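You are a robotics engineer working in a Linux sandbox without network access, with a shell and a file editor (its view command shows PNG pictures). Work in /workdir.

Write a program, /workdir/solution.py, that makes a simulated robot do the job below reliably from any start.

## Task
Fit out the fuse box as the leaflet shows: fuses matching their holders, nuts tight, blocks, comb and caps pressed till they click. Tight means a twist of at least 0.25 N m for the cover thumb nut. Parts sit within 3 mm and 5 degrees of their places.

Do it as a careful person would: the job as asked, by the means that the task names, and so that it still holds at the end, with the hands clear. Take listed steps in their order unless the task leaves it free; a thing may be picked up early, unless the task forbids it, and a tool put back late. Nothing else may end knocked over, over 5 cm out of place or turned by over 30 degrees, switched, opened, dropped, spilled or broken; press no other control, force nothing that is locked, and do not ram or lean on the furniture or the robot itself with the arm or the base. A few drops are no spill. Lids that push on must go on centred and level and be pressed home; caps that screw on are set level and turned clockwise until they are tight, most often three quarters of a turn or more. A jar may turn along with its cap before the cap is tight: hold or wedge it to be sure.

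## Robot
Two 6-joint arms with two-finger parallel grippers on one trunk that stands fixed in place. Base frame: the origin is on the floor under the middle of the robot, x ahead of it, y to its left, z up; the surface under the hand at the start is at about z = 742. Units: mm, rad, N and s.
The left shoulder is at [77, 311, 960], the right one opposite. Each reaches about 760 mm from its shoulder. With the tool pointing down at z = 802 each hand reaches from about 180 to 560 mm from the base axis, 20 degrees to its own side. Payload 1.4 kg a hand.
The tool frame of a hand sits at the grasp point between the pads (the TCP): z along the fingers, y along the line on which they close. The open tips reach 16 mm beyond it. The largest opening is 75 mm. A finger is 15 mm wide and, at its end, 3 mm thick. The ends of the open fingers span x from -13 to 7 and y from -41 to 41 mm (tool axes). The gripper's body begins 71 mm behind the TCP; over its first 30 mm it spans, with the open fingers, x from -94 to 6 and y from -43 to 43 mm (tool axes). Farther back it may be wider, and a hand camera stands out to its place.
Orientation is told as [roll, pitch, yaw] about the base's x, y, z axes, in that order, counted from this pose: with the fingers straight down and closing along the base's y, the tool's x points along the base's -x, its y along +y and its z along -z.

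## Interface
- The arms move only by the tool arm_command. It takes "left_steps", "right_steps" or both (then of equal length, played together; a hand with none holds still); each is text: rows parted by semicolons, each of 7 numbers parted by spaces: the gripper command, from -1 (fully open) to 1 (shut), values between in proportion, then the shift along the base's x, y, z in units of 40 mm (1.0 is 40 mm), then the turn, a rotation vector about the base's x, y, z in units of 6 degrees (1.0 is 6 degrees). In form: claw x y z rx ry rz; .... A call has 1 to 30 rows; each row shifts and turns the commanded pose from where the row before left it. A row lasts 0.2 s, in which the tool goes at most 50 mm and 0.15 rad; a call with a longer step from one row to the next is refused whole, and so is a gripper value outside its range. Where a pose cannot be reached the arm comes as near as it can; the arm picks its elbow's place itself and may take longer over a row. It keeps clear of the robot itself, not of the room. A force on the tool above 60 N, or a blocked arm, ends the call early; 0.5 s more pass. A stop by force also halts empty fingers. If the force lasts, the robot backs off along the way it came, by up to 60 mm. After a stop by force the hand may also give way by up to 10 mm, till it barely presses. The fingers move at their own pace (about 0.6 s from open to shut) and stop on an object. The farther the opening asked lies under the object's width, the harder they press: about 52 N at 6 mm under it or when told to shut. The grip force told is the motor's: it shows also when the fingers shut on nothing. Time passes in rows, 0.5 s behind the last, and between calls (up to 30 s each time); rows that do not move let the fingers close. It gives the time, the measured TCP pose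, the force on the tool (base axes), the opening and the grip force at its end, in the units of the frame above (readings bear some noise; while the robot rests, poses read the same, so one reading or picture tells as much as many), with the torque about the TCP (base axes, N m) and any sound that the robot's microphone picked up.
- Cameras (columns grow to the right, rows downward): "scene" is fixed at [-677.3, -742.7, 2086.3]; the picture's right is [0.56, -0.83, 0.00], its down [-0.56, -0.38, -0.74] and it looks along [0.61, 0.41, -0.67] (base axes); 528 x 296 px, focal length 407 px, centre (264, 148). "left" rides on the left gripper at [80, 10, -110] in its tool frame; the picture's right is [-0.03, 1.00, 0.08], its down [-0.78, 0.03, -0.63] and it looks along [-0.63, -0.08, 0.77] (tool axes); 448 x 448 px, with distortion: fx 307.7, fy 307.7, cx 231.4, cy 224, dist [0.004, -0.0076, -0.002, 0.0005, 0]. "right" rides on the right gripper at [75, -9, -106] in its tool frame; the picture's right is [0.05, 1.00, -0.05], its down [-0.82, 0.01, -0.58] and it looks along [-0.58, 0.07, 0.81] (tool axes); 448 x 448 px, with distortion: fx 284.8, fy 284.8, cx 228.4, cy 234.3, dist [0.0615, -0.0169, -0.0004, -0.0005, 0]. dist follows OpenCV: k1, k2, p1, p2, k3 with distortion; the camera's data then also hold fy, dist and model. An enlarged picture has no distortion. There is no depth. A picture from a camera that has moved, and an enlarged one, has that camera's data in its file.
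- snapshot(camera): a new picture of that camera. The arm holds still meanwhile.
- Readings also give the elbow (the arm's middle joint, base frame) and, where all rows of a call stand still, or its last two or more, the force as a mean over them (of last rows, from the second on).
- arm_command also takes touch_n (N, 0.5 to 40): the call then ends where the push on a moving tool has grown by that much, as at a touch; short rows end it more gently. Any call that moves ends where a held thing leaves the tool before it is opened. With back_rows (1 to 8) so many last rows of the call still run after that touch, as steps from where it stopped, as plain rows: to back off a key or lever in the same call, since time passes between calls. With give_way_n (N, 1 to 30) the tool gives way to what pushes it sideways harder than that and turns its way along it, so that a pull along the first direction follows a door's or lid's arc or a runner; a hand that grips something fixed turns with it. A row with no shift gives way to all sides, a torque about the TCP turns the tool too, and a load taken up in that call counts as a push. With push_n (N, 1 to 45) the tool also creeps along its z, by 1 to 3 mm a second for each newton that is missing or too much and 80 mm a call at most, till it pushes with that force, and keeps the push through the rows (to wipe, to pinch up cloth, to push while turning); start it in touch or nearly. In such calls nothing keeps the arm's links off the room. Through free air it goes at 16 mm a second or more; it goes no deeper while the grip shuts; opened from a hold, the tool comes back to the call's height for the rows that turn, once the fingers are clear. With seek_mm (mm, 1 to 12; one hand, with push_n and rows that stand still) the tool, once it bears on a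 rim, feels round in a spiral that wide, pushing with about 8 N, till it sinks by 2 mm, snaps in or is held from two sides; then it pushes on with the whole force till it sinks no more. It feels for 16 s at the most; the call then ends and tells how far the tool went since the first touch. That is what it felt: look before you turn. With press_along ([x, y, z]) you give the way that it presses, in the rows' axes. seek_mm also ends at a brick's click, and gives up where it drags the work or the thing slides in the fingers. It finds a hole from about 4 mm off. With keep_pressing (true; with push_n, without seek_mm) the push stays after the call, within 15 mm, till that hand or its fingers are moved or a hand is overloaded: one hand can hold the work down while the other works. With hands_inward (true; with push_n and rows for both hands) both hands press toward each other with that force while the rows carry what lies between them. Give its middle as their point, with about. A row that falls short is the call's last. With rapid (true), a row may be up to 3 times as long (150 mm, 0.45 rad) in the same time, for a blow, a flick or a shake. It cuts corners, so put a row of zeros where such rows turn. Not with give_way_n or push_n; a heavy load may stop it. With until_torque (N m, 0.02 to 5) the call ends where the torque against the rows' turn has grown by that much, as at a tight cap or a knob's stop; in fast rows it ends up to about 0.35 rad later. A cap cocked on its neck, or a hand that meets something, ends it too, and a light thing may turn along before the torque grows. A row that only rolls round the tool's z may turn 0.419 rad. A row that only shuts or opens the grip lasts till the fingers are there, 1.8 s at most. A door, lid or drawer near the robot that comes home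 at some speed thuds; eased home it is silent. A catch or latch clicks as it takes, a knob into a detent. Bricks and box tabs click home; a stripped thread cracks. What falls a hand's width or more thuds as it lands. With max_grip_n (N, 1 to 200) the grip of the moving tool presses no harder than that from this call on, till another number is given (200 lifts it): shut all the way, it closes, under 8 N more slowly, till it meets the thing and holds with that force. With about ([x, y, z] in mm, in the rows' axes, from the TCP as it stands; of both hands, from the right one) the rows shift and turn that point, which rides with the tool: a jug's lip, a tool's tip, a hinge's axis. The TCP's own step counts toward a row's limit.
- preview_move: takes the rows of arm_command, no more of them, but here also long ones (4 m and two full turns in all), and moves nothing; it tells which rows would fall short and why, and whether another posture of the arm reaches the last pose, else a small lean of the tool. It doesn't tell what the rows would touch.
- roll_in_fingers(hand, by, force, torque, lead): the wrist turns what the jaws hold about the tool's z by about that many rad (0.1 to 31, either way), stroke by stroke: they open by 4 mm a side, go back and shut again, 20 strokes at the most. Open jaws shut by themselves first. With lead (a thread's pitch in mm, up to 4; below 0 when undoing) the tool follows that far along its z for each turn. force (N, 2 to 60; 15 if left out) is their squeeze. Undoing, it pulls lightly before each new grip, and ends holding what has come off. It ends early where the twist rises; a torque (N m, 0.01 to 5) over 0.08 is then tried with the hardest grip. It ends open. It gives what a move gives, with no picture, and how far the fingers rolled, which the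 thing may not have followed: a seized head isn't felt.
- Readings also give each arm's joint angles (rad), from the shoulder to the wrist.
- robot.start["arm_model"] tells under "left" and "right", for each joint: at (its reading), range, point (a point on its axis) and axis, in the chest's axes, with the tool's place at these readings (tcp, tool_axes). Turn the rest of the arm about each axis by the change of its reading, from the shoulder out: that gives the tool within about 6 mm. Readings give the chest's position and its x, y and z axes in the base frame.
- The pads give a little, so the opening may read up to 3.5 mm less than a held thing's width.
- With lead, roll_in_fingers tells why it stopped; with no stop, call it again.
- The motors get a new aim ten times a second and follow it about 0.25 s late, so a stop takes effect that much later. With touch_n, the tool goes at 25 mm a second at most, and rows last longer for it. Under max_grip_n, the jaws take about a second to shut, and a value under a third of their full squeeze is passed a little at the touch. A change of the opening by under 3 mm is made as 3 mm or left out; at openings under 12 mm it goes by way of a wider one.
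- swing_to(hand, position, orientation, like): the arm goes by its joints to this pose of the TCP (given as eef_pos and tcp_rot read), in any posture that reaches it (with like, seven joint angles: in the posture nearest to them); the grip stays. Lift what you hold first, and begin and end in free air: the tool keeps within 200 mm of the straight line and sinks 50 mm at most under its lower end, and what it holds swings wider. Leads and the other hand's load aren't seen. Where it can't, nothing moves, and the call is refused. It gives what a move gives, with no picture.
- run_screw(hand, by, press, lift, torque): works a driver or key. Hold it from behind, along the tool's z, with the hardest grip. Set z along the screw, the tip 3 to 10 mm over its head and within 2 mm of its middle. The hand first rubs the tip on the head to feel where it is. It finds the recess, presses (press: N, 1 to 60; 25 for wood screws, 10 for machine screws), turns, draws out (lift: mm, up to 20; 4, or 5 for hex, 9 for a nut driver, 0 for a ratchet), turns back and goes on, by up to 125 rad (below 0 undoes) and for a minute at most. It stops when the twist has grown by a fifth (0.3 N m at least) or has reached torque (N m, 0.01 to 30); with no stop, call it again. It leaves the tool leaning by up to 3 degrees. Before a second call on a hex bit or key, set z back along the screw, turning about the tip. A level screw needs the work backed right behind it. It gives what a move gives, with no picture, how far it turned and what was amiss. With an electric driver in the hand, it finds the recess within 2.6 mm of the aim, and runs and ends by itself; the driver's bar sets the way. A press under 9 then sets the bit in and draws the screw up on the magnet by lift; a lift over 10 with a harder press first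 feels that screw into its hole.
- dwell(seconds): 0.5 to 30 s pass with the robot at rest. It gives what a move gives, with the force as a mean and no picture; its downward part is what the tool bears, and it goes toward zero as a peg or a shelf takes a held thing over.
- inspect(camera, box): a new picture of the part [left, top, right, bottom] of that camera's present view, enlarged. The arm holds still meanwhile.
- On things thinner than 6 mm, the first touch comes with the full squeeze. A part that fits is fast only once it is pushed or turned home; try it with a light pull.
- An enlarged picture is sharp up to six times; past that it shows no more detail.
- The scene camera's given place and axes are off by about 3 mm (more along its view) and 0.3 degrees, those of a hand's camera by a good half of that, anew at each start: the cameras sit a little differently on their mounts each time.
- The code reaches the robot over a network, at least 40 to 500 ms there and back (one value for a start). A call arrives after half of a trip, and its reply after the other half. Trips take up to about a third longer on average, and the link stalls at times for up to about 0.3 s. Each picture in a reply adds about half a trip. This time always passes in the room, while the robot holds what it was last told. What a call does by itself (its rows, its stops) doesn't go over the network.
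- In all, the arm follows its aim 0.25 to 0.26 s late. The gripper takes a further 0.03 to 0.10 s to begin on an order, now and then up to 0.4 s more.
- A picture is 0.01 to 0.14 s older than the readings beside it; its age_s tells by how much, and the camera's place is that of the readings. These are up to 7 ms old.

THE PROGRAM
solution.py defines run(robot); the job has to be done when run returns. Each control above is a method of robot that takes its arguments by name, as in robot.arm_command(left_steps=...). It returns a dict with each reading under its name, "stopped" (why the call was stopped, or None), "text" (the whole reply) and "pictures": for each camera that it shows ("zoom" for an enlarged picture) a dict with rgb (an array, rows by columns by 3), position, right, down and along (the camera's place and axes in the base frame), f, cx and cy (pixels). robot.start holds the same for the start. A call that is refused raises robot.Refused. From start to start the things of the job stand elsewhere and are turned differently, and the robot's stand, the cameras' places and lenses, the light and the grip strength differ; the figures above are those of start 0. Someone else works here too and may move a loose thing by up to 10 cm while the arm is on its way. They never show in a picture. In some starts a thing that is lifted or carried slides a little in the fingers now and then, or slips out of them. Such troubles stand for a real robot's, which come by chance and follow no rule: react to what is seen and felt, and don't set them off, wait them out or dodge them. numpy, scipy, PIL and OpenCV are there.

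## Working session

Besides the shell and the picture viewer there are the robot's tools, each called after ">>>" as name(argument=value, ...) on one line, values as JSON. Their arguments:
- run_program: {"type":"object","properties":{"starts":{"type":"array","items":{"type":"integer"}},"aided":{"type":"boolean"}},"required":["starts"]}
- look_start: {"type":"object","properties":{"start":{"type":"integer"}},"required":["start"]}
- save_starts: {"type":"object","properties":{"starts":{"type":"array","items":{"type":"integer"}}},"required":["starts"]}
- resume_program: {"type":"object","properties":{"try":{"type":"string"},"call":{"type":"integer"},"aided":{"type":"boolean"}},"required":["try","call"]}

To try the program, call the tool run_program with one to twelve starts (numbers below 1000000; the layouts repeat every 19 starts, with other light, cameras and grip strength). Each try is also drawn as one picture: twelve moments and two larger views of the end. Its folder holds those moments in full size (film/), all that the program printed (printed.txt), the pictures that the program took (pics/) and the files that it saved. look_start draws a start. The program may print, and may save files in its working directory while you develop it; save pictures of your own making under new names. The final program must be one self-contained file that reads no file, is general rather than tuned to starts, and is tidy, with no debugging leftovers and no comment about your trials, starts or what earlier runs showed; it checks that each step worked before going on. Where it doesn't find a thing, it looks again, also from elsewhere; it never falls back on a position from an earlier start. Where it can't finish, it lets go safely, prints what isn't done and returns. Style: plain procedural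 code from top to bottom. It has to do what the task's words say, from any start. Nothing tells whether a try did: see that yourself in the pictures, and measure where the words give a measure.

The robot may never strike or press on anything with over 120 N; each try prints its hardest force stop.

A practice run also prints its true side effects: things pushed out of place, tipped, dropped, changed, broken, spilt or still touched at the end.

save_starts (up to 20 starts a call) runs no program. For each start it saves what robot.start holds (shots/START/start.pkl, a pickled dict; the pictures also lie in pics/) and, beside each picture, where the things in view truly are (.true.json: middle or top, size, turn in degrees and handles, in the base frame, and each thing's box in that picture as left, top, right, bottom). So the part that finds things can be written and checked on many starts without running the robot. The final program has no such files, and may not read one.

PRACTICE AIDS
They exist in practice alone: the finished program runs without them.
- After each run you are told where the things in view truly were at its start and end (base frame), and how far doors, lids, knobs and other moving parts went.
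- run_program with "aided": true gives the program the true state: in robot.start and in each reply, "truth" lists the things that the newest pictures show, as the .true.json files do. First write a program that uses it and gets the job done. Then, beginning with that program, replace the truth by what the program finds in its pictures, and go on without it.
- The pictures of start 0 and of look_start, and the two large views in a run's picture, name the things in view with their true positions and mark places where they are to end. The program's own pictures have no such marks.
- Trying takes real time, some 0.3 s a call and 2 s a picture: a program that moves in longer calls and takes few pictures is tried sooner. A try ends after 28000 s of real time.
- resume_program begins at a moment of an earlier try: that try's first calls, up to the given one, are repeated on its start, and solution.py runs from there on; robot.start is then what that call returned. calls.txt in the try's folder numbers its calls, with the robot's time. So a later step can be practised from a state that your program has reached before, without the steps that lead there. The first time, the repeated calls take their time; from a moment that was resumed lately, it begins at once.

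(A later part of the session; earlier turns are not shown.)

```bash
cd /workdir; cat src/j_hands.py src/l_job.py
```

```text
# ---------------------------------------------------------------------------
# Picking up, putting down, handing over and dragging
# ---------------------------------------------------------------------------
IN_HAND_SPREAD = (2, 3, 2, 2, 1, 2)


def way_up(world, arm, T, straight):
    """Poses from T up till the hand is clear. Past the straight part it tips outward, which keeps it within reach."""
    heights = np.array([0, straight, *np.arange(straight + 15, 140, 15)])
    tipping = np.cross(unit((T[:3, 3] - arm_base(arm.hand)) * (1, 1, 0)), EZ)
    poses = pose(rot(tipping, np.maximum(heights - straight, 0) / 450) @ T[:3, :3], T[:3, 3] + np.outer(heights, EZ))
    q, room = joints_for(arm, poses)
    free = clearance(arm, q, max(arm.gap, arm.opening), surroundings(world, arm.held), HAND_BALL, load=load_of(arm)) > 5
    last = np.append(free & (heights > 35), True).argmax()
    return poses[(np.arange(len(poses)) <= last) & ((room > 0.01) | (heights == 0))]


def come_over(world, arm, T, straight=12):
    """Bring the hand over the pose T. Returns the way down, which ends the straight part above it."""
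    park(world, other_arm(world, arm))
    way = way_up(world, arm, T, straight)[::-1]
    if len(way) < 2:
        raise Trouble(f"that is out of the {arm.hand} arm's reach")
    travel(world, arm, joints_for(arm, way[0])[0])
    settle(world, arm, way[0], 2)
    return way[:-1]


def withdraw(world, arm, straight=12):
    steer(world, arm, way_up(world, arm, tool_pose(arm), straight), 0.35)


def close_on(world, arm, thing, grip, width):
    set_opening(world, arm, 0, max_grip_n=25 if thing.kind == "fuse" else 200)
    log(thing, 'closed', arm.gap, width, difference(thing.T @ grip, tool_pose(arm)) / (DEG, DEG, DEG, 1, 1, 1))
    thing.grips_tried.append(grip)
    if not min(width - 4.5, 0.7 * width) - 8 * abs(tool_pose(arm)[2, 1]) < arm.gap < width + 2.5:
        raise Trouble(f"the fingers closed to {arm.gap:.1f} mm, not on the {name_of(thing)}")
    return nudged(grip, difference(thing.T @ grip, tool_pose(arm)) * (0, 1, 0, 1, 0, 1))


def let_go(world, arm, spare):
    arm.held = None
    set_opening(world, arm, arm.gap + 2 + spare)


def check_grip(world, arm):
    """See how the held thing sits in the fingers."""
    thing, solids = arm.held, solids_of(arm.held)
    look = [close_up(world, arm, apply(thing.T, corners_of(solids)))]
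    fit = fit_widely(look, solids, thing.T, bodies_of(world, thing), IN_HAND_SPREAD, (6, 3, 1.5, 1), tool_pose(arm))
    log(thing, 'in hand', fit.support, difference(arm.grasp, inverse(fit.T) @ tool_pose(arm)) / (DEG, DEG, DEG, 1, 1, 1), draw=(look, solids, fit.T))
    if fit.support > 0.5:
        arm.grasp, thing.T = inverse(fit.T) @ tool_pose(arm), fit.T


def pick_up(world, thing, leg):
    """Take the thing from where it lies. Returns False if a last look shows that it lies otherwise than planned."""
    arm, maps, (straight, spare) = leg.arm, surroundings(world), way_out(world, thing)
    arm.opening = min(leg.width + 35, FULL_OPENING)
    way = come_over(world, arm, leg.start @ leg.grip, straight)
    examine(world, arm, thing, leg.start)
    if thing.T is None or length(difference(leg.start, thing.T) * (60, 60, 60, 1, 1, 1)) > 8:
        return False
    T = thing.T @ leg.grip
    spare = max([spare] + [s for s in (12, 20) if clearance(arm, joints_for(arm, T)[0], leg.width + s, maps, EASY) > 0])
    set_opening(world, arm, leg.width + spare)
    way = thing.T @ inverse(leg.start) @ way
    steer(world, arm, way)
    settle(world, arm, way[-1], 1.2)
    settle(world, arm, T, 0.8, 4)
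    arm.rest = rests_of(world, thing)[0]
    arm.grasp, arm.held = close_on(world, arm, thing, leg.grip, leg.width), thing
    withdraw(world, arm, straight)
    check_grip(world, arm)
    return True


def put_down(world, arm, place):
    thing = arm.held
    come_over(world, arm, place @ arm.grasp)
    check_grip(world, arm)
    T = place @ arm.grasp
    steer(world, arm, way_up(world, arm, T, 12)[:0:-1])
    settle(world, arm, shift(5 * EZ) @ T, 1.2)
    steer(world, arm, [shift(-2 * EZ) @ T], 0.1)
    let_go(world, arm, 10)
    thing.T = laid_flat(world, thing, thing.T)
    withdraw(world, arm)
    set_opening(world, arm, arm.gap + 25)
    examine(world, arm, thing, thing.T)


def hand_over(world, giver, leg):
    thing, taker = giver.held, other_arm(world, giver)
    travel(world, giver, joints_for(giver, leg.start @ giver.grasp)[0])
    check_grip(world, giver)
    taker.opening = leg.width + 14
    travel(world, taker, joints_for(taker, thing.T @ leg.grip @ shift(-40 * EZ))[0])
    looks = [close_up(world, arm, apply(thing.T, corners_of(solids_of(thing)))) for arm in (taker, giver)]
    fit = fit_edges(looks, solids_of(thing), thing.T, [], [3] * 6, (6, 3, 2))
    log(thing, 'offered', fit.support, difference(thing.T, fit.T) / (DEG, DEG, DEG, 1, 1, 1), draw=(looks, solids_of(thing), fit.T))
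    thing.T = fit_edges(looks[:1], solids_of(thing), fit.T, [], [0.7] * 6, (2, 1)).T
    offset = inverse(tool_pose(giver)) @ thing.T
    giver.grasp = inverse(offset)
    for back, tolerance in ((18, 1.2), (0, 0.7)):
        settle(world, taker, thing.T @ leg.grip @ shift(-back * EZ), tolerance)
    taker.grasp = close_on(world, taker, thing, leg.grip, leg.width)
    taker.held, taker.rest = thing, np.eye(4)
    let_go(world, giver, 8)
    steer(world, giver, tool_pose(giver) @ shift(np.outer((-15, -30, -45), EZ)))
    park(world, giver)
    check_grip(world, taker)


def drag_start(world, thing, move, points, opening):
    """An arm and its pose to slide the thing from: the fingertips hook behind it, as near to one of the points as they can."""
    step = 180 if opening else 15
    turns = np.array(list(itertools.product(range(0, 360, step), range(0, 71, 5), range(0, 360, step)))) * DEG
    frames = spin(EZ, math.atan2(move[1], move[0])) @ pose(Rotation.from_euler("ZYZ", turns).as_matrix() @ TOOL_DOWN)
    before, after, best = surroundings(world), surroundings(world, thing), (np.inf, None, None)
    for point, arm in itertools.product(points, world.arms):
        T = shift(point) @ frames @ shift(-14 * EZ)
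        T = T[arm_joints(arm.hand, T)[1] > -0.05]
        tips = apply(T, gripper_balls(opening)[0])
        rise, *hooks = (np.maximum(0.1 - headroom(before[TIGHT], tips + far * unit(move)), 0) for far in range(0, 17, 4))
        hook = np.max(hooks, 0) - rise
        if (hook > 3).any():
            T = shift(spaced(0 * move, move, 10)[:, None] + np.outer(rise[hook > 3], EZ)) @ T[hook > 3]
            q, room = joints_for(arm, T)
            free = (clearance(arm, q[0], opening, before) > -1) & (clearance(arm, q, opening, after).min(0) > 0)
            costs = np.where(free, strain(room.min(0)) + 3 * T[0, :, 2, 2] + 0.3 * rise[hook > 3], np.inf)
            if costs.min() < best[0]:
                best = costs.min(), arm, T[0, costs.argmin()]
    return best[1:]


def drag(world, arm, start, move, opening, push):
    """Lead the fingertips along a move in steps; each adds to the command what the hand has fallen behind."""
    arm.opening, way = opening, unit(move)
    steer(world, arm, come_over(world, arm, start))
    settle(world, arm, shift(4 * EZ) @ start, 1.2, 4)
    steer(world, arm, [start], 0.1, push)
    for _ in range(int(length(move) / 12) + 10):
        done = (tool_pose(arm) - start)[:3, 3]
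        log(None, 'dragged', done, arm.force)
        if done @ way > length(move) - 3 or abs(arm.force @ way) > 22:
            break
        goal = shift(min(done @ way + 12, length(move)) * way + bool(push) * done[2] * EZ) @ start
        play(world, arm, [arm.command + joints_for(arm, goal)[0] - arm.q], 0.15)
    steer(world, arm, [shift(3 * EZ - 3 * way) @ tool_pose(arm)])
    withdraw(world, arm)


# ---------------------------------------------------------------------------
# The job
# ---------------------------------------------------------------------------
WORK_X = 490


def steps_of(world):
    """The parts in the leaflet's order, each with its seat."""
    def parts(kind):
        return sorted((t for t in world.things if t.kind == kind), key=lambda t: (*world.box.colour, None).index(t.colour))

    slots = (1, 2, 3, 4)
    places = {"isolator": (0,), "holder": slots, "comb": (0,), "cover": (0,), "nut": (-1, 1), "fuse": slots, "cap": slots}
    return [(thing, seat_of(world, thing, place)) for kind in places for thing, place in zip(parts(kind), places[kind])]


def loose_parts(world):
    """The parts that lie about, the nearest first."""
    return sorted((t for t, _ in steps_of(world) if t.seat is None and t.T is not None), key=lambda t: t.T[0, 3])


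def next_leg(world, thing, seat):
    grips = grips_of(thing.kind, thing.size)
    if pick_costs(world, thing, grips)[1].min() == np.inf:
        return leg_aside(world, thing, slanted_grips(world, thing))
    return leg_aside(world, thing, grips) if seat is None else leg_to_seat(world, thing, seat)


def draw_nearer(world, thing):
    """Slide a part that no grip reaches to where one does, or as far as a straight move goes on the way there."""
    maps, grips, outline = surroundings(world, thing), grips_of(thing.kind, thing.size), apply(thing.T, outline_points(thing))
    moves = np.array(list(itertools.product(range(-200, 41, 20), range(-200, 201, 20), [0])))
    room = headroom(maps[EASY], outline + 3 * EZ + np.linspace(moves / 12, moves, 12)[:, :, None])
    moves, straight = moves[room[-1] > 0], (room.min(0) > 0)[room[-1] > 0]
    to_go = 30 * grip_costs(world, thing, shift([0 * EX, *moves]) @ thing.T, grips, maps)[1:].min((1, 2), initial=30)
    apart = length(moves[:, None] - moves)
    for _ in range(30):
        to_go = np.where(apart < 30, to_go + apart, np.inf).min(1, initial=np.inf)
    costs = np.where(straight & moves.any(1), to_go + 0.5 * length(moves), np.inf)
    for move in moves[np.argsort(costs)[:min(12, np.isfinite(costs).sum())]]:
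        depth = ((centre_of(thing) - outline) @ unit(move)).max()
        points = [(*(centre_of(thing) - back * unit(move))[:2], world.table_z + 4) for back in spaced(4, depth + 14, 4)]
        arm, start = drag_start(world, thing, move, points, 0)
        if arm:
            log(thing, 'DRAG', move, arm.hand, start[:3, 2], apply(start, 14 * EZ) - centre_of(thing))
            drag(world, arm, start, move + 6 * unit(move), 0, 2)
            thing.T, thing.last_seen = None, centre_of(thing) + move
            return
    raise Trouble(f"no hand reaches the {name_of(thing)}")


def free_up(world, thing):
    """Take away a part that is in the hand's way, or else slide the thing itself."""
    others = {t.number: t for t in loose_parts(world) if t is not thing}
    leg = next_leg(Record(**{**vars(world), "things": [t for t in world.things if t.number not in others]}), thing, None)
    q = joints_for(leg.arm, leg.start @ leg.grip)[0]
    for other in others.values() if leg.cost < np.inf else ():
        if clearance(leg.arm, q, leg.width + 7, height_maps(0, [(solids_of(other), other.T)])) < 0:
            if next_leg(world, other, None).cost < np.inf:
                return deliver(world, other, None)
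    draw_nearer(world, thing)


def deliver(world, thing, seat):
    """Bring a part to its seat or, without one, to a handy place."""
    for _ in range(15):
        checkpoint(world)  # dev
        if thing.T is None:
            search(world, thing.last_seen)
        thing.last_seen = centre_of(thing)
        leg = next_leg(world, thing, seat)
        log(thing, 'LEG', leg.arm.hand, leg.cost, 'table' if leg.end is not None else 'hand' if leg.taken else 'seat', math.acos(min(1, -(leg.start @ leg.grip)[2, 2])) / DEG, leg.width, thing.last_seen[:2])
        if leg.cost == np.inf:
            free_up(world, thing)
        elif not pick_up(world, thing, leg):
            continue
        elif leg.end is None:
            if leg.taken:
                hand_over(world, leg.arm, leg.taken)
            return mount(world, other_arm(world, leg.arm) if leg.taken else leg.arm, leg.seat)
        else:
            put_down(world, leg.arm, leg.end)
            if seat is None:
                return
    raise Trouble(f"the {name_of(thing)} could not be brought to its seat")


def slide_box(world, goal):
    """Draw the box nearer by its front wall, or push it back by its board, till it stands level with the goal."""
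    box = world.box
    for tries_left in (3, 2, 1, 0):
        way = apply(inverse(box.T), goal)[1]
        if abs(way) < 15:
            return
        points = apply(box.T, box.size * (spaced((0, -51, 28), (0, -33, 28), 4) if way < 0 else np.array([(0, -98, 7)])))
        move = (way + 4 * np.sign(way)) * box.T[:3, 1]
        arm, start = drag_start(world, box, move, points, FULL_OPENING)
        log(box, 'SLIDE', way, arm and (arm.hand, start[:3, 2]))
        if arm is None or not tries_left:
            raise Trouble("the box could not be slid to its place")
        drag(world, arm, start, move, FULL_OPENING, 0)
        note_box(world, box.T @ shift(way * EY))
        find_box(world)


def make_room(world, home):
    """Draw the box to where the hands reach all its seats, and fetch the parts that it will bar once it is built up."""
    pull = max(home[0, 3] - WORK_X, 0) / home[0, 1]
    half = world.size * np.array([125, 90]) + 12
    world.reserved = [([cuboid(half[0], (-half[1] - pull, half[1]), (0, 100), "black")], home)]
    lane = height_maps(0, world.reserved)[TIGHT]
    for thing in loose_parts(world):
        if pull > 15 and headroom(lane, apply(thing.T, outline_points(thing))) < 0 and apply(inverse(home), centre_of(thing))[1] < 0:
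            deliver(world, thing, None)
    slide_box(world, apply(home, -pull * EY))
    built = [(solids_of(thing), world.box.T @ seat) for thing, seat in steps_of(world)]
    for thing in loose_parts(world):
        if pick_costs(world, thing, grips_of(thing.kind, thing.size), built)[1].min() == np.inf:
            deliver(world, thing, None)


def fit_part(world, thing, seat):
    """Fit a part; if an earlier try left it at its seat, see first whether that will do."""
    centre = centre_of(thing, world.box.T @ seat)
    if length(thing.last_seen - centre) < 50:
        arm = nearest_arm(world, centre)
        look_from(world, arm, [centre], (-0.6, 0.5 * SIDE[arm.hand], 1), 220, thing)
        with suppress(Trouble):
            return secure(world, arm, thing, seat)
    deliver(world, thing, seat)


def clear_hand(world, arm):
    """Bring a hand up and back from wherever it was stopped, and put down what it still holds."""
    take_in(world, world.robot.dwell(seconds=1))
    if arm.held and arm.gap < 2.5:
        arm.held.T, arm.held = None, None
    if clearance(arm, arm.q, arm.gap, surroundings(world, arm.held), HAND_BALL, load=load_of(arm)) < 5:
        for _ in range(2):
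            play(world, arm, [arm.q], 0.3)
        if not arm.held or arm.held.fast:
            let_go(world, arm, 6)
        withdraw(world, arm, 30)
    if arm.held:
        grips, maps = grip_table([(arm.grasp, arm.gap, 0)]), surroundings(world, arm.held, world.reserved)
        rests = [arm.rest, *resting_poses(arm.held.kind, solids_of(arm.held))]
        places, puts = stations(world, arm.held, rests, grips, maps, HANDY_PLACES)
        put_down(world, arm, places[puts[:, HANDS.index(arm.hand), 0].argmin()])
    park(world, arm)


def clear_hands(world):
    """The higher hand goes first. Both get a second turn, as one may have been in the other's way."""
    for arm in 2 * sorted(world.arms, key=lambda arm: (bool(arm.held), -tool_pose(arm)[2, 3])):
        with suppress(Trouble, world.robot.Refused):
            clear_hand(world, arm)
    world.seating = None


def persist(world, step, *arguments):
    """Try a step till it works; after trouble the hands come clear and look at the box anew."""
    for _ in range(5):
        try:
            return step(world, *arguments)
        except (Trouble, world.robot.Refused) as trouble:
            log_trouble(trouble)
            print("Trying again:", trouble)
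            clear_hands(world)
            find_box(world)
    step(world, *arguments)


def do_job(world):
    home = world.home = getattr(world, "home", world.box.T)
    if not any(t.seat is not None for t in world.things):
        persist(world, make_room, home)
    for thing, seat in steps_of(world):
        if thing.seat is None:
            persist(world, fit_part, thing, seat)
    checkpoint(world)  # dev
    if length(world.box.T[:3, 3] - home[:3, 3]) > 30:
        persist(world, slide_box, home[:3, 3])
    clear_hands(world)
```

```bash
cd /workdir; cat src/f_move.py src/g_room.py
```

```text
# ---------------------------------------------------------------------------
# Moving and looking
# ---------------------------------------------------------------------------
FULL_OPENING, PAD_Z = 75.0, 10.0


class Trouble(Exception):
    """A step did not work; the text says what was seen or felt."""


def listen(world, reply):
    """A click while a part is being seated tells that it is home."""
    if world.seating and world.seating.kind in CLICKING and ("click" in reply["text"] or "snap" in reply["text"]):
        world.seating.fast = True


def take_in(world, reply):
    for arm in world.arms:
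        arm.q = arm_joints(arm.hand, read_pose(reply, arm.hand))[0]
        arm.gap = reply[arm.hand + "_finger_gap"]
        arm.force = np.array(reply.get(arm.hand + "_mean force", reply[arm.hand + "_contact_force"]))
        arm.torque = np.array(reply[arm.hand + "_ft_torque"])
        if arm.held:
            arm.held.T = tool_pose(arm) @ inverse(arm.grasp)
            arm.held.last_seen = centre_of(arm.held)
    log_reply(reply)
    listen(world, reply)


def other_arm(world, arm):
    return world.arms[arm is world.arms[0]]


def tool_pose(arm):
    return true_tool(arm.hand, arm.errors, arm.q)


def joint_path(hand, start, end, pace=1.0):
    """The joints after each row of an even move; pace 1 is as fast as rows may go."""
    poses = arm_chain(hand, np.linspace(start, end, 21))[0]
    steps = difference(poses[:-1], poses[1:])
    rows = 20 * max(length(steps[:, :3]).max() / 0.145, length(steps[:, 3:]).max() / 45) / pace
    return list(np.linspace(start, end, int(rows) + 2)[1:])


def play(world, arm, stops, pace=1.0, still=0, **options):
    """Command the arm through these joint settings, with the fingers told to go to arm.opening."""
    path = [arm.command]
    for q in stops:
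        path += joint_path(arm.hand, path[-1], np.clip(q, JOINT_LOW + 0.005, JOINT_HIGH - 0.005), pace)
    path += path[-1:] * still
    for first in range(0, len(path) - 1, 30):
        part = np.array(path[first:first + 31])
        T = arm_chain(arm.hand, part)[0]
        rows = np.column_stack([np.full(len(T) - 1, 1 - 2 * arm.opening / FULL_OPENING), np.diff(T[:, :3, 3], axis=0) / 40,
                                rotvec(T[1:, :3, :3] @ T[:-1, :3, :3].swapaxes(1, 2)) / (6 * DEG)])
        text = ";".join(" ".join(f"{value:.5f}" for value in row) for row in rows)
        reply = world.robot.arm_command(**{arm.hand + "_steps": text}, **options)
        take_in(world, reply)
        arm.command = part[-1]
        if reply["stopped"] or "out of reach" in reply["text"]:
            take_in(world, world.robot.dwell(seconds=1))
            arm.command, arm.bias = arm.q, 0.0
            raise Trouble(reply["stopped"] or "the arm did not get there")


def spring_lead(arm, T, push):
    """How far the command must run ahead for the joints' springs to push the tool down with so many newtons.
    The push slants a little where the command would else be turned so far that the arm counts as blocked."""
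    _, points, axes = arm_chain(arm.hand, arm_joints(arm.hand, T)[0])
    leads = 1e-3 * np.cross(axes, apply(T, PAD_Z * EZ) - points) / JOINT_STIFFNESS[:, None]
    turns = axes.T @ leads
    excess = max(push - 28 * DEG / length(turns[:, 2]), 0) * turns[:, 2]
    return leads @ np.append(np.linalg.pinv(turns[:, :2]) @ excess, -push)


def steer(world, arm, poses, pace=0.3, push=0.0, **options):
    """Lead the tool through these poses. The command runs ahead by what the joints' friction holds back."""
    q, room = joints_for(arm, np.array(poses))
    if room.min() < 0:
        raise Trouble(f"that is out of the {arm.hand} arm's reach")
    lag = JOINT_LAG * np.clip(np.diff([arm.q, *q], axis=0) / 0.002, -1, 1)
    play(world, arm, q + arm.bias + ([spring_lead(arm, T, push) for T in poses] if push else lag), pace, **options)


def settle(world, arm, T, tolerance, tries=6, point=PAD_Z * EZ):
    """Bring the tool to T in free air, till this point of it is no more than the tolerance off sideways."""
    goal = joints_for(arm, T)[0]
    for k in range(tries):
        off = apply(tool_pose(arm), point) - apply(T, point)
        if length(off * (1, 1, 0.4)) < tolerance and length(difference(tool_pose(arm), T)[:3]) < 0.02:
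            break
        if np.abs(goal - arm.q).max() > 0.02:
            steer(world, arm, [T])
        else:
            play(world, arm, [np.clip(arm.command + 0.8 * (goal - arm.q), goal - 0.03, goal + 0.03)], 0.3)
        lead = arm.command - arm.q
        arm.bias = np.clip(arm.bias, lead - 1.4 * JOINT_LAG, lead + 1.4 * JOINT_LAG).clip(-0.02, 0.02)
    world.settled.append((k, round(float(length(off * (1, 1, 0.4))), 1)))  # dev


def set_opening(world, arm, opening, **options):
    arm.opening = min(max(opening, 0.0), FULL_OPENING)
    play(world, arm, [], still=2, **options)


def hand_body(arm):
    """What a hand hides from the other hand's camera."""
    x, y, z = arm.mount[:3, 3]
    behind = [rod(-44, 0, 42, (-215, -100), "black", 0), cuboid((0, x + 25), (y - 20, y + 20), (z - 35, z + 15), "black", 0)]
    return gripper_shape(round(arm.gap)) + behind, tool_pose(arm)


def picture(world, arm, box=(0, 0, 448, 448)):
    reply = world.robot.inspect(camera=arm.hand, box=[int(v) for v in box])
    listen(world, reply)
    shot = reply["pictures"]["zoom"]
    camera, (solids, T) = true_camera(arm, arm.errors, arm.q), hand_body(other_arm(world, arm))
    riders = [(gripper_shape(round(arm.gap)), inverse(tool_pose(arm)) @ camera), (solids, inverse(T) @ camera)]
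    return Record(image=cv2.GaussianBlur(shot["rgb"], (0, 0), 0.7), f=shot["f"], arm=arm, q=arm.q,
                  centre=np.array([shot["cx"], shot["cy"]]) - 0.5, camera=camera,
                  riders=[(solids, inverse(P)) for solids, P in riders if unit(inverse(P)[:3, 3])[2] > 0.5])


def close_up(world, arm, points, margin=10):
    """An enlarged picture of these points, with a margin in mm."""
    seen = apply(inverse(true_camera(arm, arm.errors, arm.q)), points)
    at = project(arm.lens, seen).clip(0, 448)
    side = np.clip(np.ptp(at, axis=0).max() + 2 * margin * arm.lens.f / max(seen[:, 2].mean(), 50), 90, 448)
    corner = np.clip((at.min(0) + at.max(0) - side) / 2, 0, 448 - side).astype(int)
    return picture(world, arm, (*corner, *(corner + int(side))))


def new_world(robot):
    world = Record(robot=robot, arms=[], things=[], table_z=740.0, size=1.0, seating=None, unexplored=UNEXPLORED, reserved=[])
    for hand in HANDS:
        shot = robot.start["pictures"][hand]
        u, _, v = np.linalg.svd(np.stack([shot["right"], shot["down"], shot["along"]], 1))
        start = read_pose(robot.start, hand)
        world.arms.append(Record(
            hand=hand, errors=np.zeros(len(ERROR_SPREAD)), mount=inverse(start) @ pose(u @ v, shot["position"]),
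            lens=Record(f=shot["f"], centre=np.array([shot["cx"], shot["cy"]])),
            command=arm_joints(hand, start)[0], bias=0.0, opening=FULL_OPENING, held=None))
    kit = ([("box", None), ("leaflet", None), ("cover", None), ("rack", None)] + [("holder", c) for c in COLOURS]
           + [("isolator", None), ("comb", None)] + [("fuse", c) for c in COLOURS] + [("cap", None)] * 4 + [("nut", None)] * 2)
    world.things = [Record(kind=kind, colour=colour, size=1.0, T=None, ends_known=False, last_seen=np.zeros(3),
                           grips_tried=[], fast=False, seat=None, number=k) for k, (kind, colour) in enumerate(kit)]
    world.box, world.leaflet = world.things[:2]
    world.settled = []  # dev
    take_in(world, robot.start)
    return world


# ---------------------------------------------------------------------------
# Room to move: height maps of all that stands about, against balls that cover a hand and its arm
# ---------------------------------------------------------------------------
MAP_CORNER, MAP_SIZE = np.array([-200, -1000]), np.array([1300, 2000])
TIGHT, EASY, HAND_BALL, ARM_BALL = 1, 4, 11, 45
ROBOT_BODY = [cuboid((-150, 166), 650, (0, 922), "black"), rod(0, 0, 90, (0, 2000), "black"),
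              rod(60, 300, 60, (0, 1010), "black"), rod(60, -300, 60, (0, 1010), "black")]
UNEXPLORED = [cuboid((150, 1100), 900, (0, 860), "black"), cuboid((700, 1100), 900, (0, 1050), "black")]
TUCKED, FOLDED = np.array([[0.0, 1.4, 1.3], [-0.7, 2.0, 1.4]])


def height_maps(floor, bodies):
    """For each size of ball: the least height of its centre, in tenths of a mm, over each square mm."""
    slabs = []
    for solids, T in bodies:
        for s in solids:
            corners = apply(T, s.corners)
            low, high = corners[:, 2].min(), corners[:, 2].max()
            if s.paint == "paper":
                foot, ridge = corners[corners[:, 2] < low + 50], corners[corners[:, 2] > high - 50]
                slabs += [(low + (t + 0.02) * (high - low), (foot[:, None] * (1 - t) + ridge * t).reshape(-1, 3))
                          for t in np.arange(0, 1, 0.02)]
            else:
                slabs.append((high, corners))
    maps = {radius: np.full(MAP_SIZE[::-1], 10 * (floor + (TIGHT if radius == EASY else radius)), np.int16)
            for radius in (TIGHT, EASY, HAND_BALL, ARM_BALL)}
    for top, corners in sorted(slabs, key=lambda slab: slab[0]):
        outline = cv2.convexHull((16 * (corners[:, :2] - MAP_CORNER)).astype(np.int32))
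        for radius, heights in maps.items():
            level = int(10 * (top + (TIGHT if radius == EASY else radius)))
            cv2.fillConvexPoly(heights, outline, level, shift=4)
            cv2.polylines(heights, [outline], True, level, max(2 * radius - 2, 1), shift=4)
    return maps


def surroundings(world, but=None, also=()):
    return height_maps(world.table_z, [*bodies_of(world, but), *also, (ROBOT_BODY + world.unexplored, np.eye(4))])


def headroom(heights, centres):
    at = (centres[..., :2] - MAP_CORNER + 0.5).astype(int).clip(0, MAP_SIZE - 1)
    return (centres[..., 2] - 0.1 * heights[at[..., 1], at[..., 0]]).min(-1)


def spaced(low, high, step):
    return np.linspace(low, high, math.ceil(length(np.atleast_1d(np.subtract(high, low))) / step) + 1)


@functools.lru_cache(None)
def gripper_balls(opening):
    """Points on the ends of the fingers, and the centres of larger balls for the rest of the gripper."""
    def fingers(levels, inset, step):
        return [(x, side * (opening / 2 + y), z) for z in levels for side in (-1, 1)
                for x in spaced(np.interp(z, (-55, -25, 0, 16), (-92, -50, -25, -5)) + inset, 6.5 - inset, step)
                for y in (inset, np.interp(z, (-45, -15, 16), (23, 8.5, 3)) - inset)]

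    body = list(itertools.product(spaced(-88, 0, 18), spaced(-37, 37, 19), (-77, -97)))
    return np.array(fingers((16, 12, 7, 1, -6, -14), 0, 7)), np.array(fingers((-25, -39, -53, -66), 6, 17) + body)


def hand_balls(arm, opening):
    tips, body = gripper_balls(round(opening))
    camera = apply(arm.mount, list(itertools.product((-8, 8), (-8, 8), (-18, -2))))
    return tips, np.concatenate([body, camera, spaced(camera.mean(0), (0, 0, -125), 15)])


def arm_balls(arm, q):
    T, points, axes = arm_chain(arm.hand, q)
    elbow, hinge, wrist = np.moveaxis(points[..., 2:5, :], -2, 0)
    return np.stack([*np.linspace(elbow, hinge, 7), (hinge + wrist) / 2, wrist, wrist + 72 * axes[..., 4, :],
                     apply(T, (-44, 0, -130))], -2)


def arm_cloud(arm):
    """An arm as a searchable cloud of balls of the hand's size."""
    shell = (ARM_BALL - HAND_BALL) * unit(list(itertools.product((-1, 0, 1), repeat=3)))
    hand = apply(tool_pose(arm), np.concatenate(hand_balls(arm, arm.gap)))
    return cKDTree(np.concatenate([hand, (arm_balls(arm, arm.q)[:, None] + shell).reshape(-1, 3)]))


def outline_points(thing, step=10):
    return np.concatenate([spaced(edge[0], edge[1], step) for s in solids_of(thing) for edge in s.edges[:40]])


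def load_of(arm):
    return apply(inverse(arm.grasp), outline_points(arm.held)) if arm.held else None


def clearance(arm, q, opening, maps, tip_ball=TIGHT, cloud=None, load=None):
    """How far (mm) the arm keeps clear of everything at each joint setting. A load is points in the tool's frame."""
    T = true_tool(arm.hand, arm.errors, q)
    tips, body = hand_balls(arm, opening)
    tips = tips if load is None else np.concatenate([tips, load])
    room = np.full(q.shape[:-1], 100.0)
    for centres, radius in ((apply(T, tips), tip_ball), (apply(T, body), HAND_BALL), (arm_balls(arm, q), ARM_BALL)):
        room = np.minimum(room, headroom(maps[radius], centres))
        if cloud:
            room = np.minimum(room, cloud.query(centres, distance_upper_bound=radius + 45)[0].min(-1) - radius - HAND_BALL)
    return room


def way_to(arm, goal, maps, cloud, detours=0):
    """The stops of a short and clear way to a joint setting, with the arm drawn up and in as far as needed; or None."""
    load, chance = load_of(arm), np.random.default_rng(0)

    def drawn_in(q, share, stray):
        q = np.concatenate([q[:1], FOLDED if share > 1 else q[1:4] + share * (TUCKED - q[1:4]), q[4:]])
        return np.clip(q + chance.normal(0, stray, 6), JOINT_LOW + 0.02, JOINT_HIGH - 0.02)

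    def narrowest(stops):
        path = np.concatenate([spaced(a, b, 0.03) for a, b in zip([arm.q] + stops, stops)])
        room = clearance(arm, path, max(arm.gap, arm.opening), maps, HAND_BALL, cloud, load)
        return (room - np.linspace(min(room[0] - 3, 20), min(room[-1] - 3, 20), len(room))).min()

    best = (-12, None)
    for stray, shares in itertools.product([0] + [0.3] * detours, sorted(itertools.product((0, 0.2, 0.5, 1, 2), repeat=2), key=sum)):
        if best[0] < (-4 if stray else 0):
            stops = [drawn_in(q, share, stray) for q, share in zip((arm.q, goal), shares) if share or stray] + [goal]
            best = max(best, (narrowest(stops), stops), key=lambda way: way[0])
    return best[1]


def travel(world, arm, goal):
    stops = way_to(arm, goal, surroundings(world, arm.held), arm_cloud(other_arm(world, arm)), 10)
    if stops is None:
        raise Trouble(f"the {arm.hand} arm has no clear way")
    arm.bias = 0.0
    play(world, arm, stops, 0.7 if arm.held else 1.0, 2)


def park(world, arm):
    goal = np.array([1.2 * SIDE[arm.hand], *TUCKED, 0, 0])
    if length(arm.q - goal) > 0.1:
        travel(world, arm, goal)


def strain(room):
    """A cost that grows as the joints come near their limits."""
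    return np.where(room > 0.02, 0.03 / np.maximum(room, 0.02), np.inf)


def in_sight(eye, points, bodies):
    """Which of these points the bodies leave in sight of an eye."""
    depth = cast(points - eye, [(solids, shift(-eye) @ T) for solids, T in bodies])[0]
    return depth > 1 - 2 / length(points - eye)


def viewpoint(world, arm, points, dislike, distance, but=None, roll=None, elbow=None):
    """Joints at which the hand's camera sees these points beyond its fingers, from about this distance.

    Dislike gives a cost for each direction from the points to the camera."""
    other, centre = other_arm(world, arm), points.mean(0)
    grid = np.array([(around, down, twist, distance * factor) for down in np.arange(0, 81, 10) * DEG
                     for around in np.linspace(0, 2 * math.pi, int(1 + 24 * math.sin(down)), endpoint=False)
                     for twist in np.arange(0, 360, 24) * DEG for factor in (1, 1.25, 1.6)])
    cameras = shift(centre) @ spin(EZ, grid[:, 0]) @ spin(EY, math.pi + grid[:, 1]) @ spin(EZ, grid[:, 2])
    cameras = cameras @ shift(-grid[:, 3:] * EZ) @ spin(EX, -0.32)
    q, room = joints_for(arm, cameras @ inverse(arm.mount))
    eyes = cameras[:, :3, 3]
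    cost = dislike(unit(eyes - centre)) + grid[:, 3] / distance + strain(room - 0.05)
    cost += 0.05 * length(q - arm.q) if roll is None else 0.6 * np.abs(q[:, 5] - roll)
    cost += 0 if elbow is None else 8 * np.abs(q[:, 2] - elbow)
    maps, cloud, bodies = surroundings(world), arm_cloud(other), bodies_of(world, but) + [hand_body(other)]
    least, best = np.inf, None
    for batch in np.array_split(np.argsort(cost), 40):
        if cost[batch[0]] < least:
            for k in batch[clearance(arm, q[batch], FULL_OPENING, maps, HAND_BALL, cloud) > 25]:
                total = cost[k] + (cost[k] < least and 2 * (1 - in_sight(eyes[k], points, bodies).mean()))
                if total < least and way_to(arm, q[k], maps, cloud):
                    least, best = total, q[k]
    if best is None:
        raise Trouble(f"the {arm.hand} camera has no place to look from")
    return best


def look_from(world, arm, points, direction, distance, but=None, **posture):
    """With the other arm out of the way, bring the camera to look at these points from about this direction."""
    park(world, other_arm(world, arm))
    arm.opening = FULL_OPENING
    travel(world, arm, viewpoint(world, arm, np.array(points), lambda d: 2 * length(d - unit(direction)), distance, but, **posture))
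```

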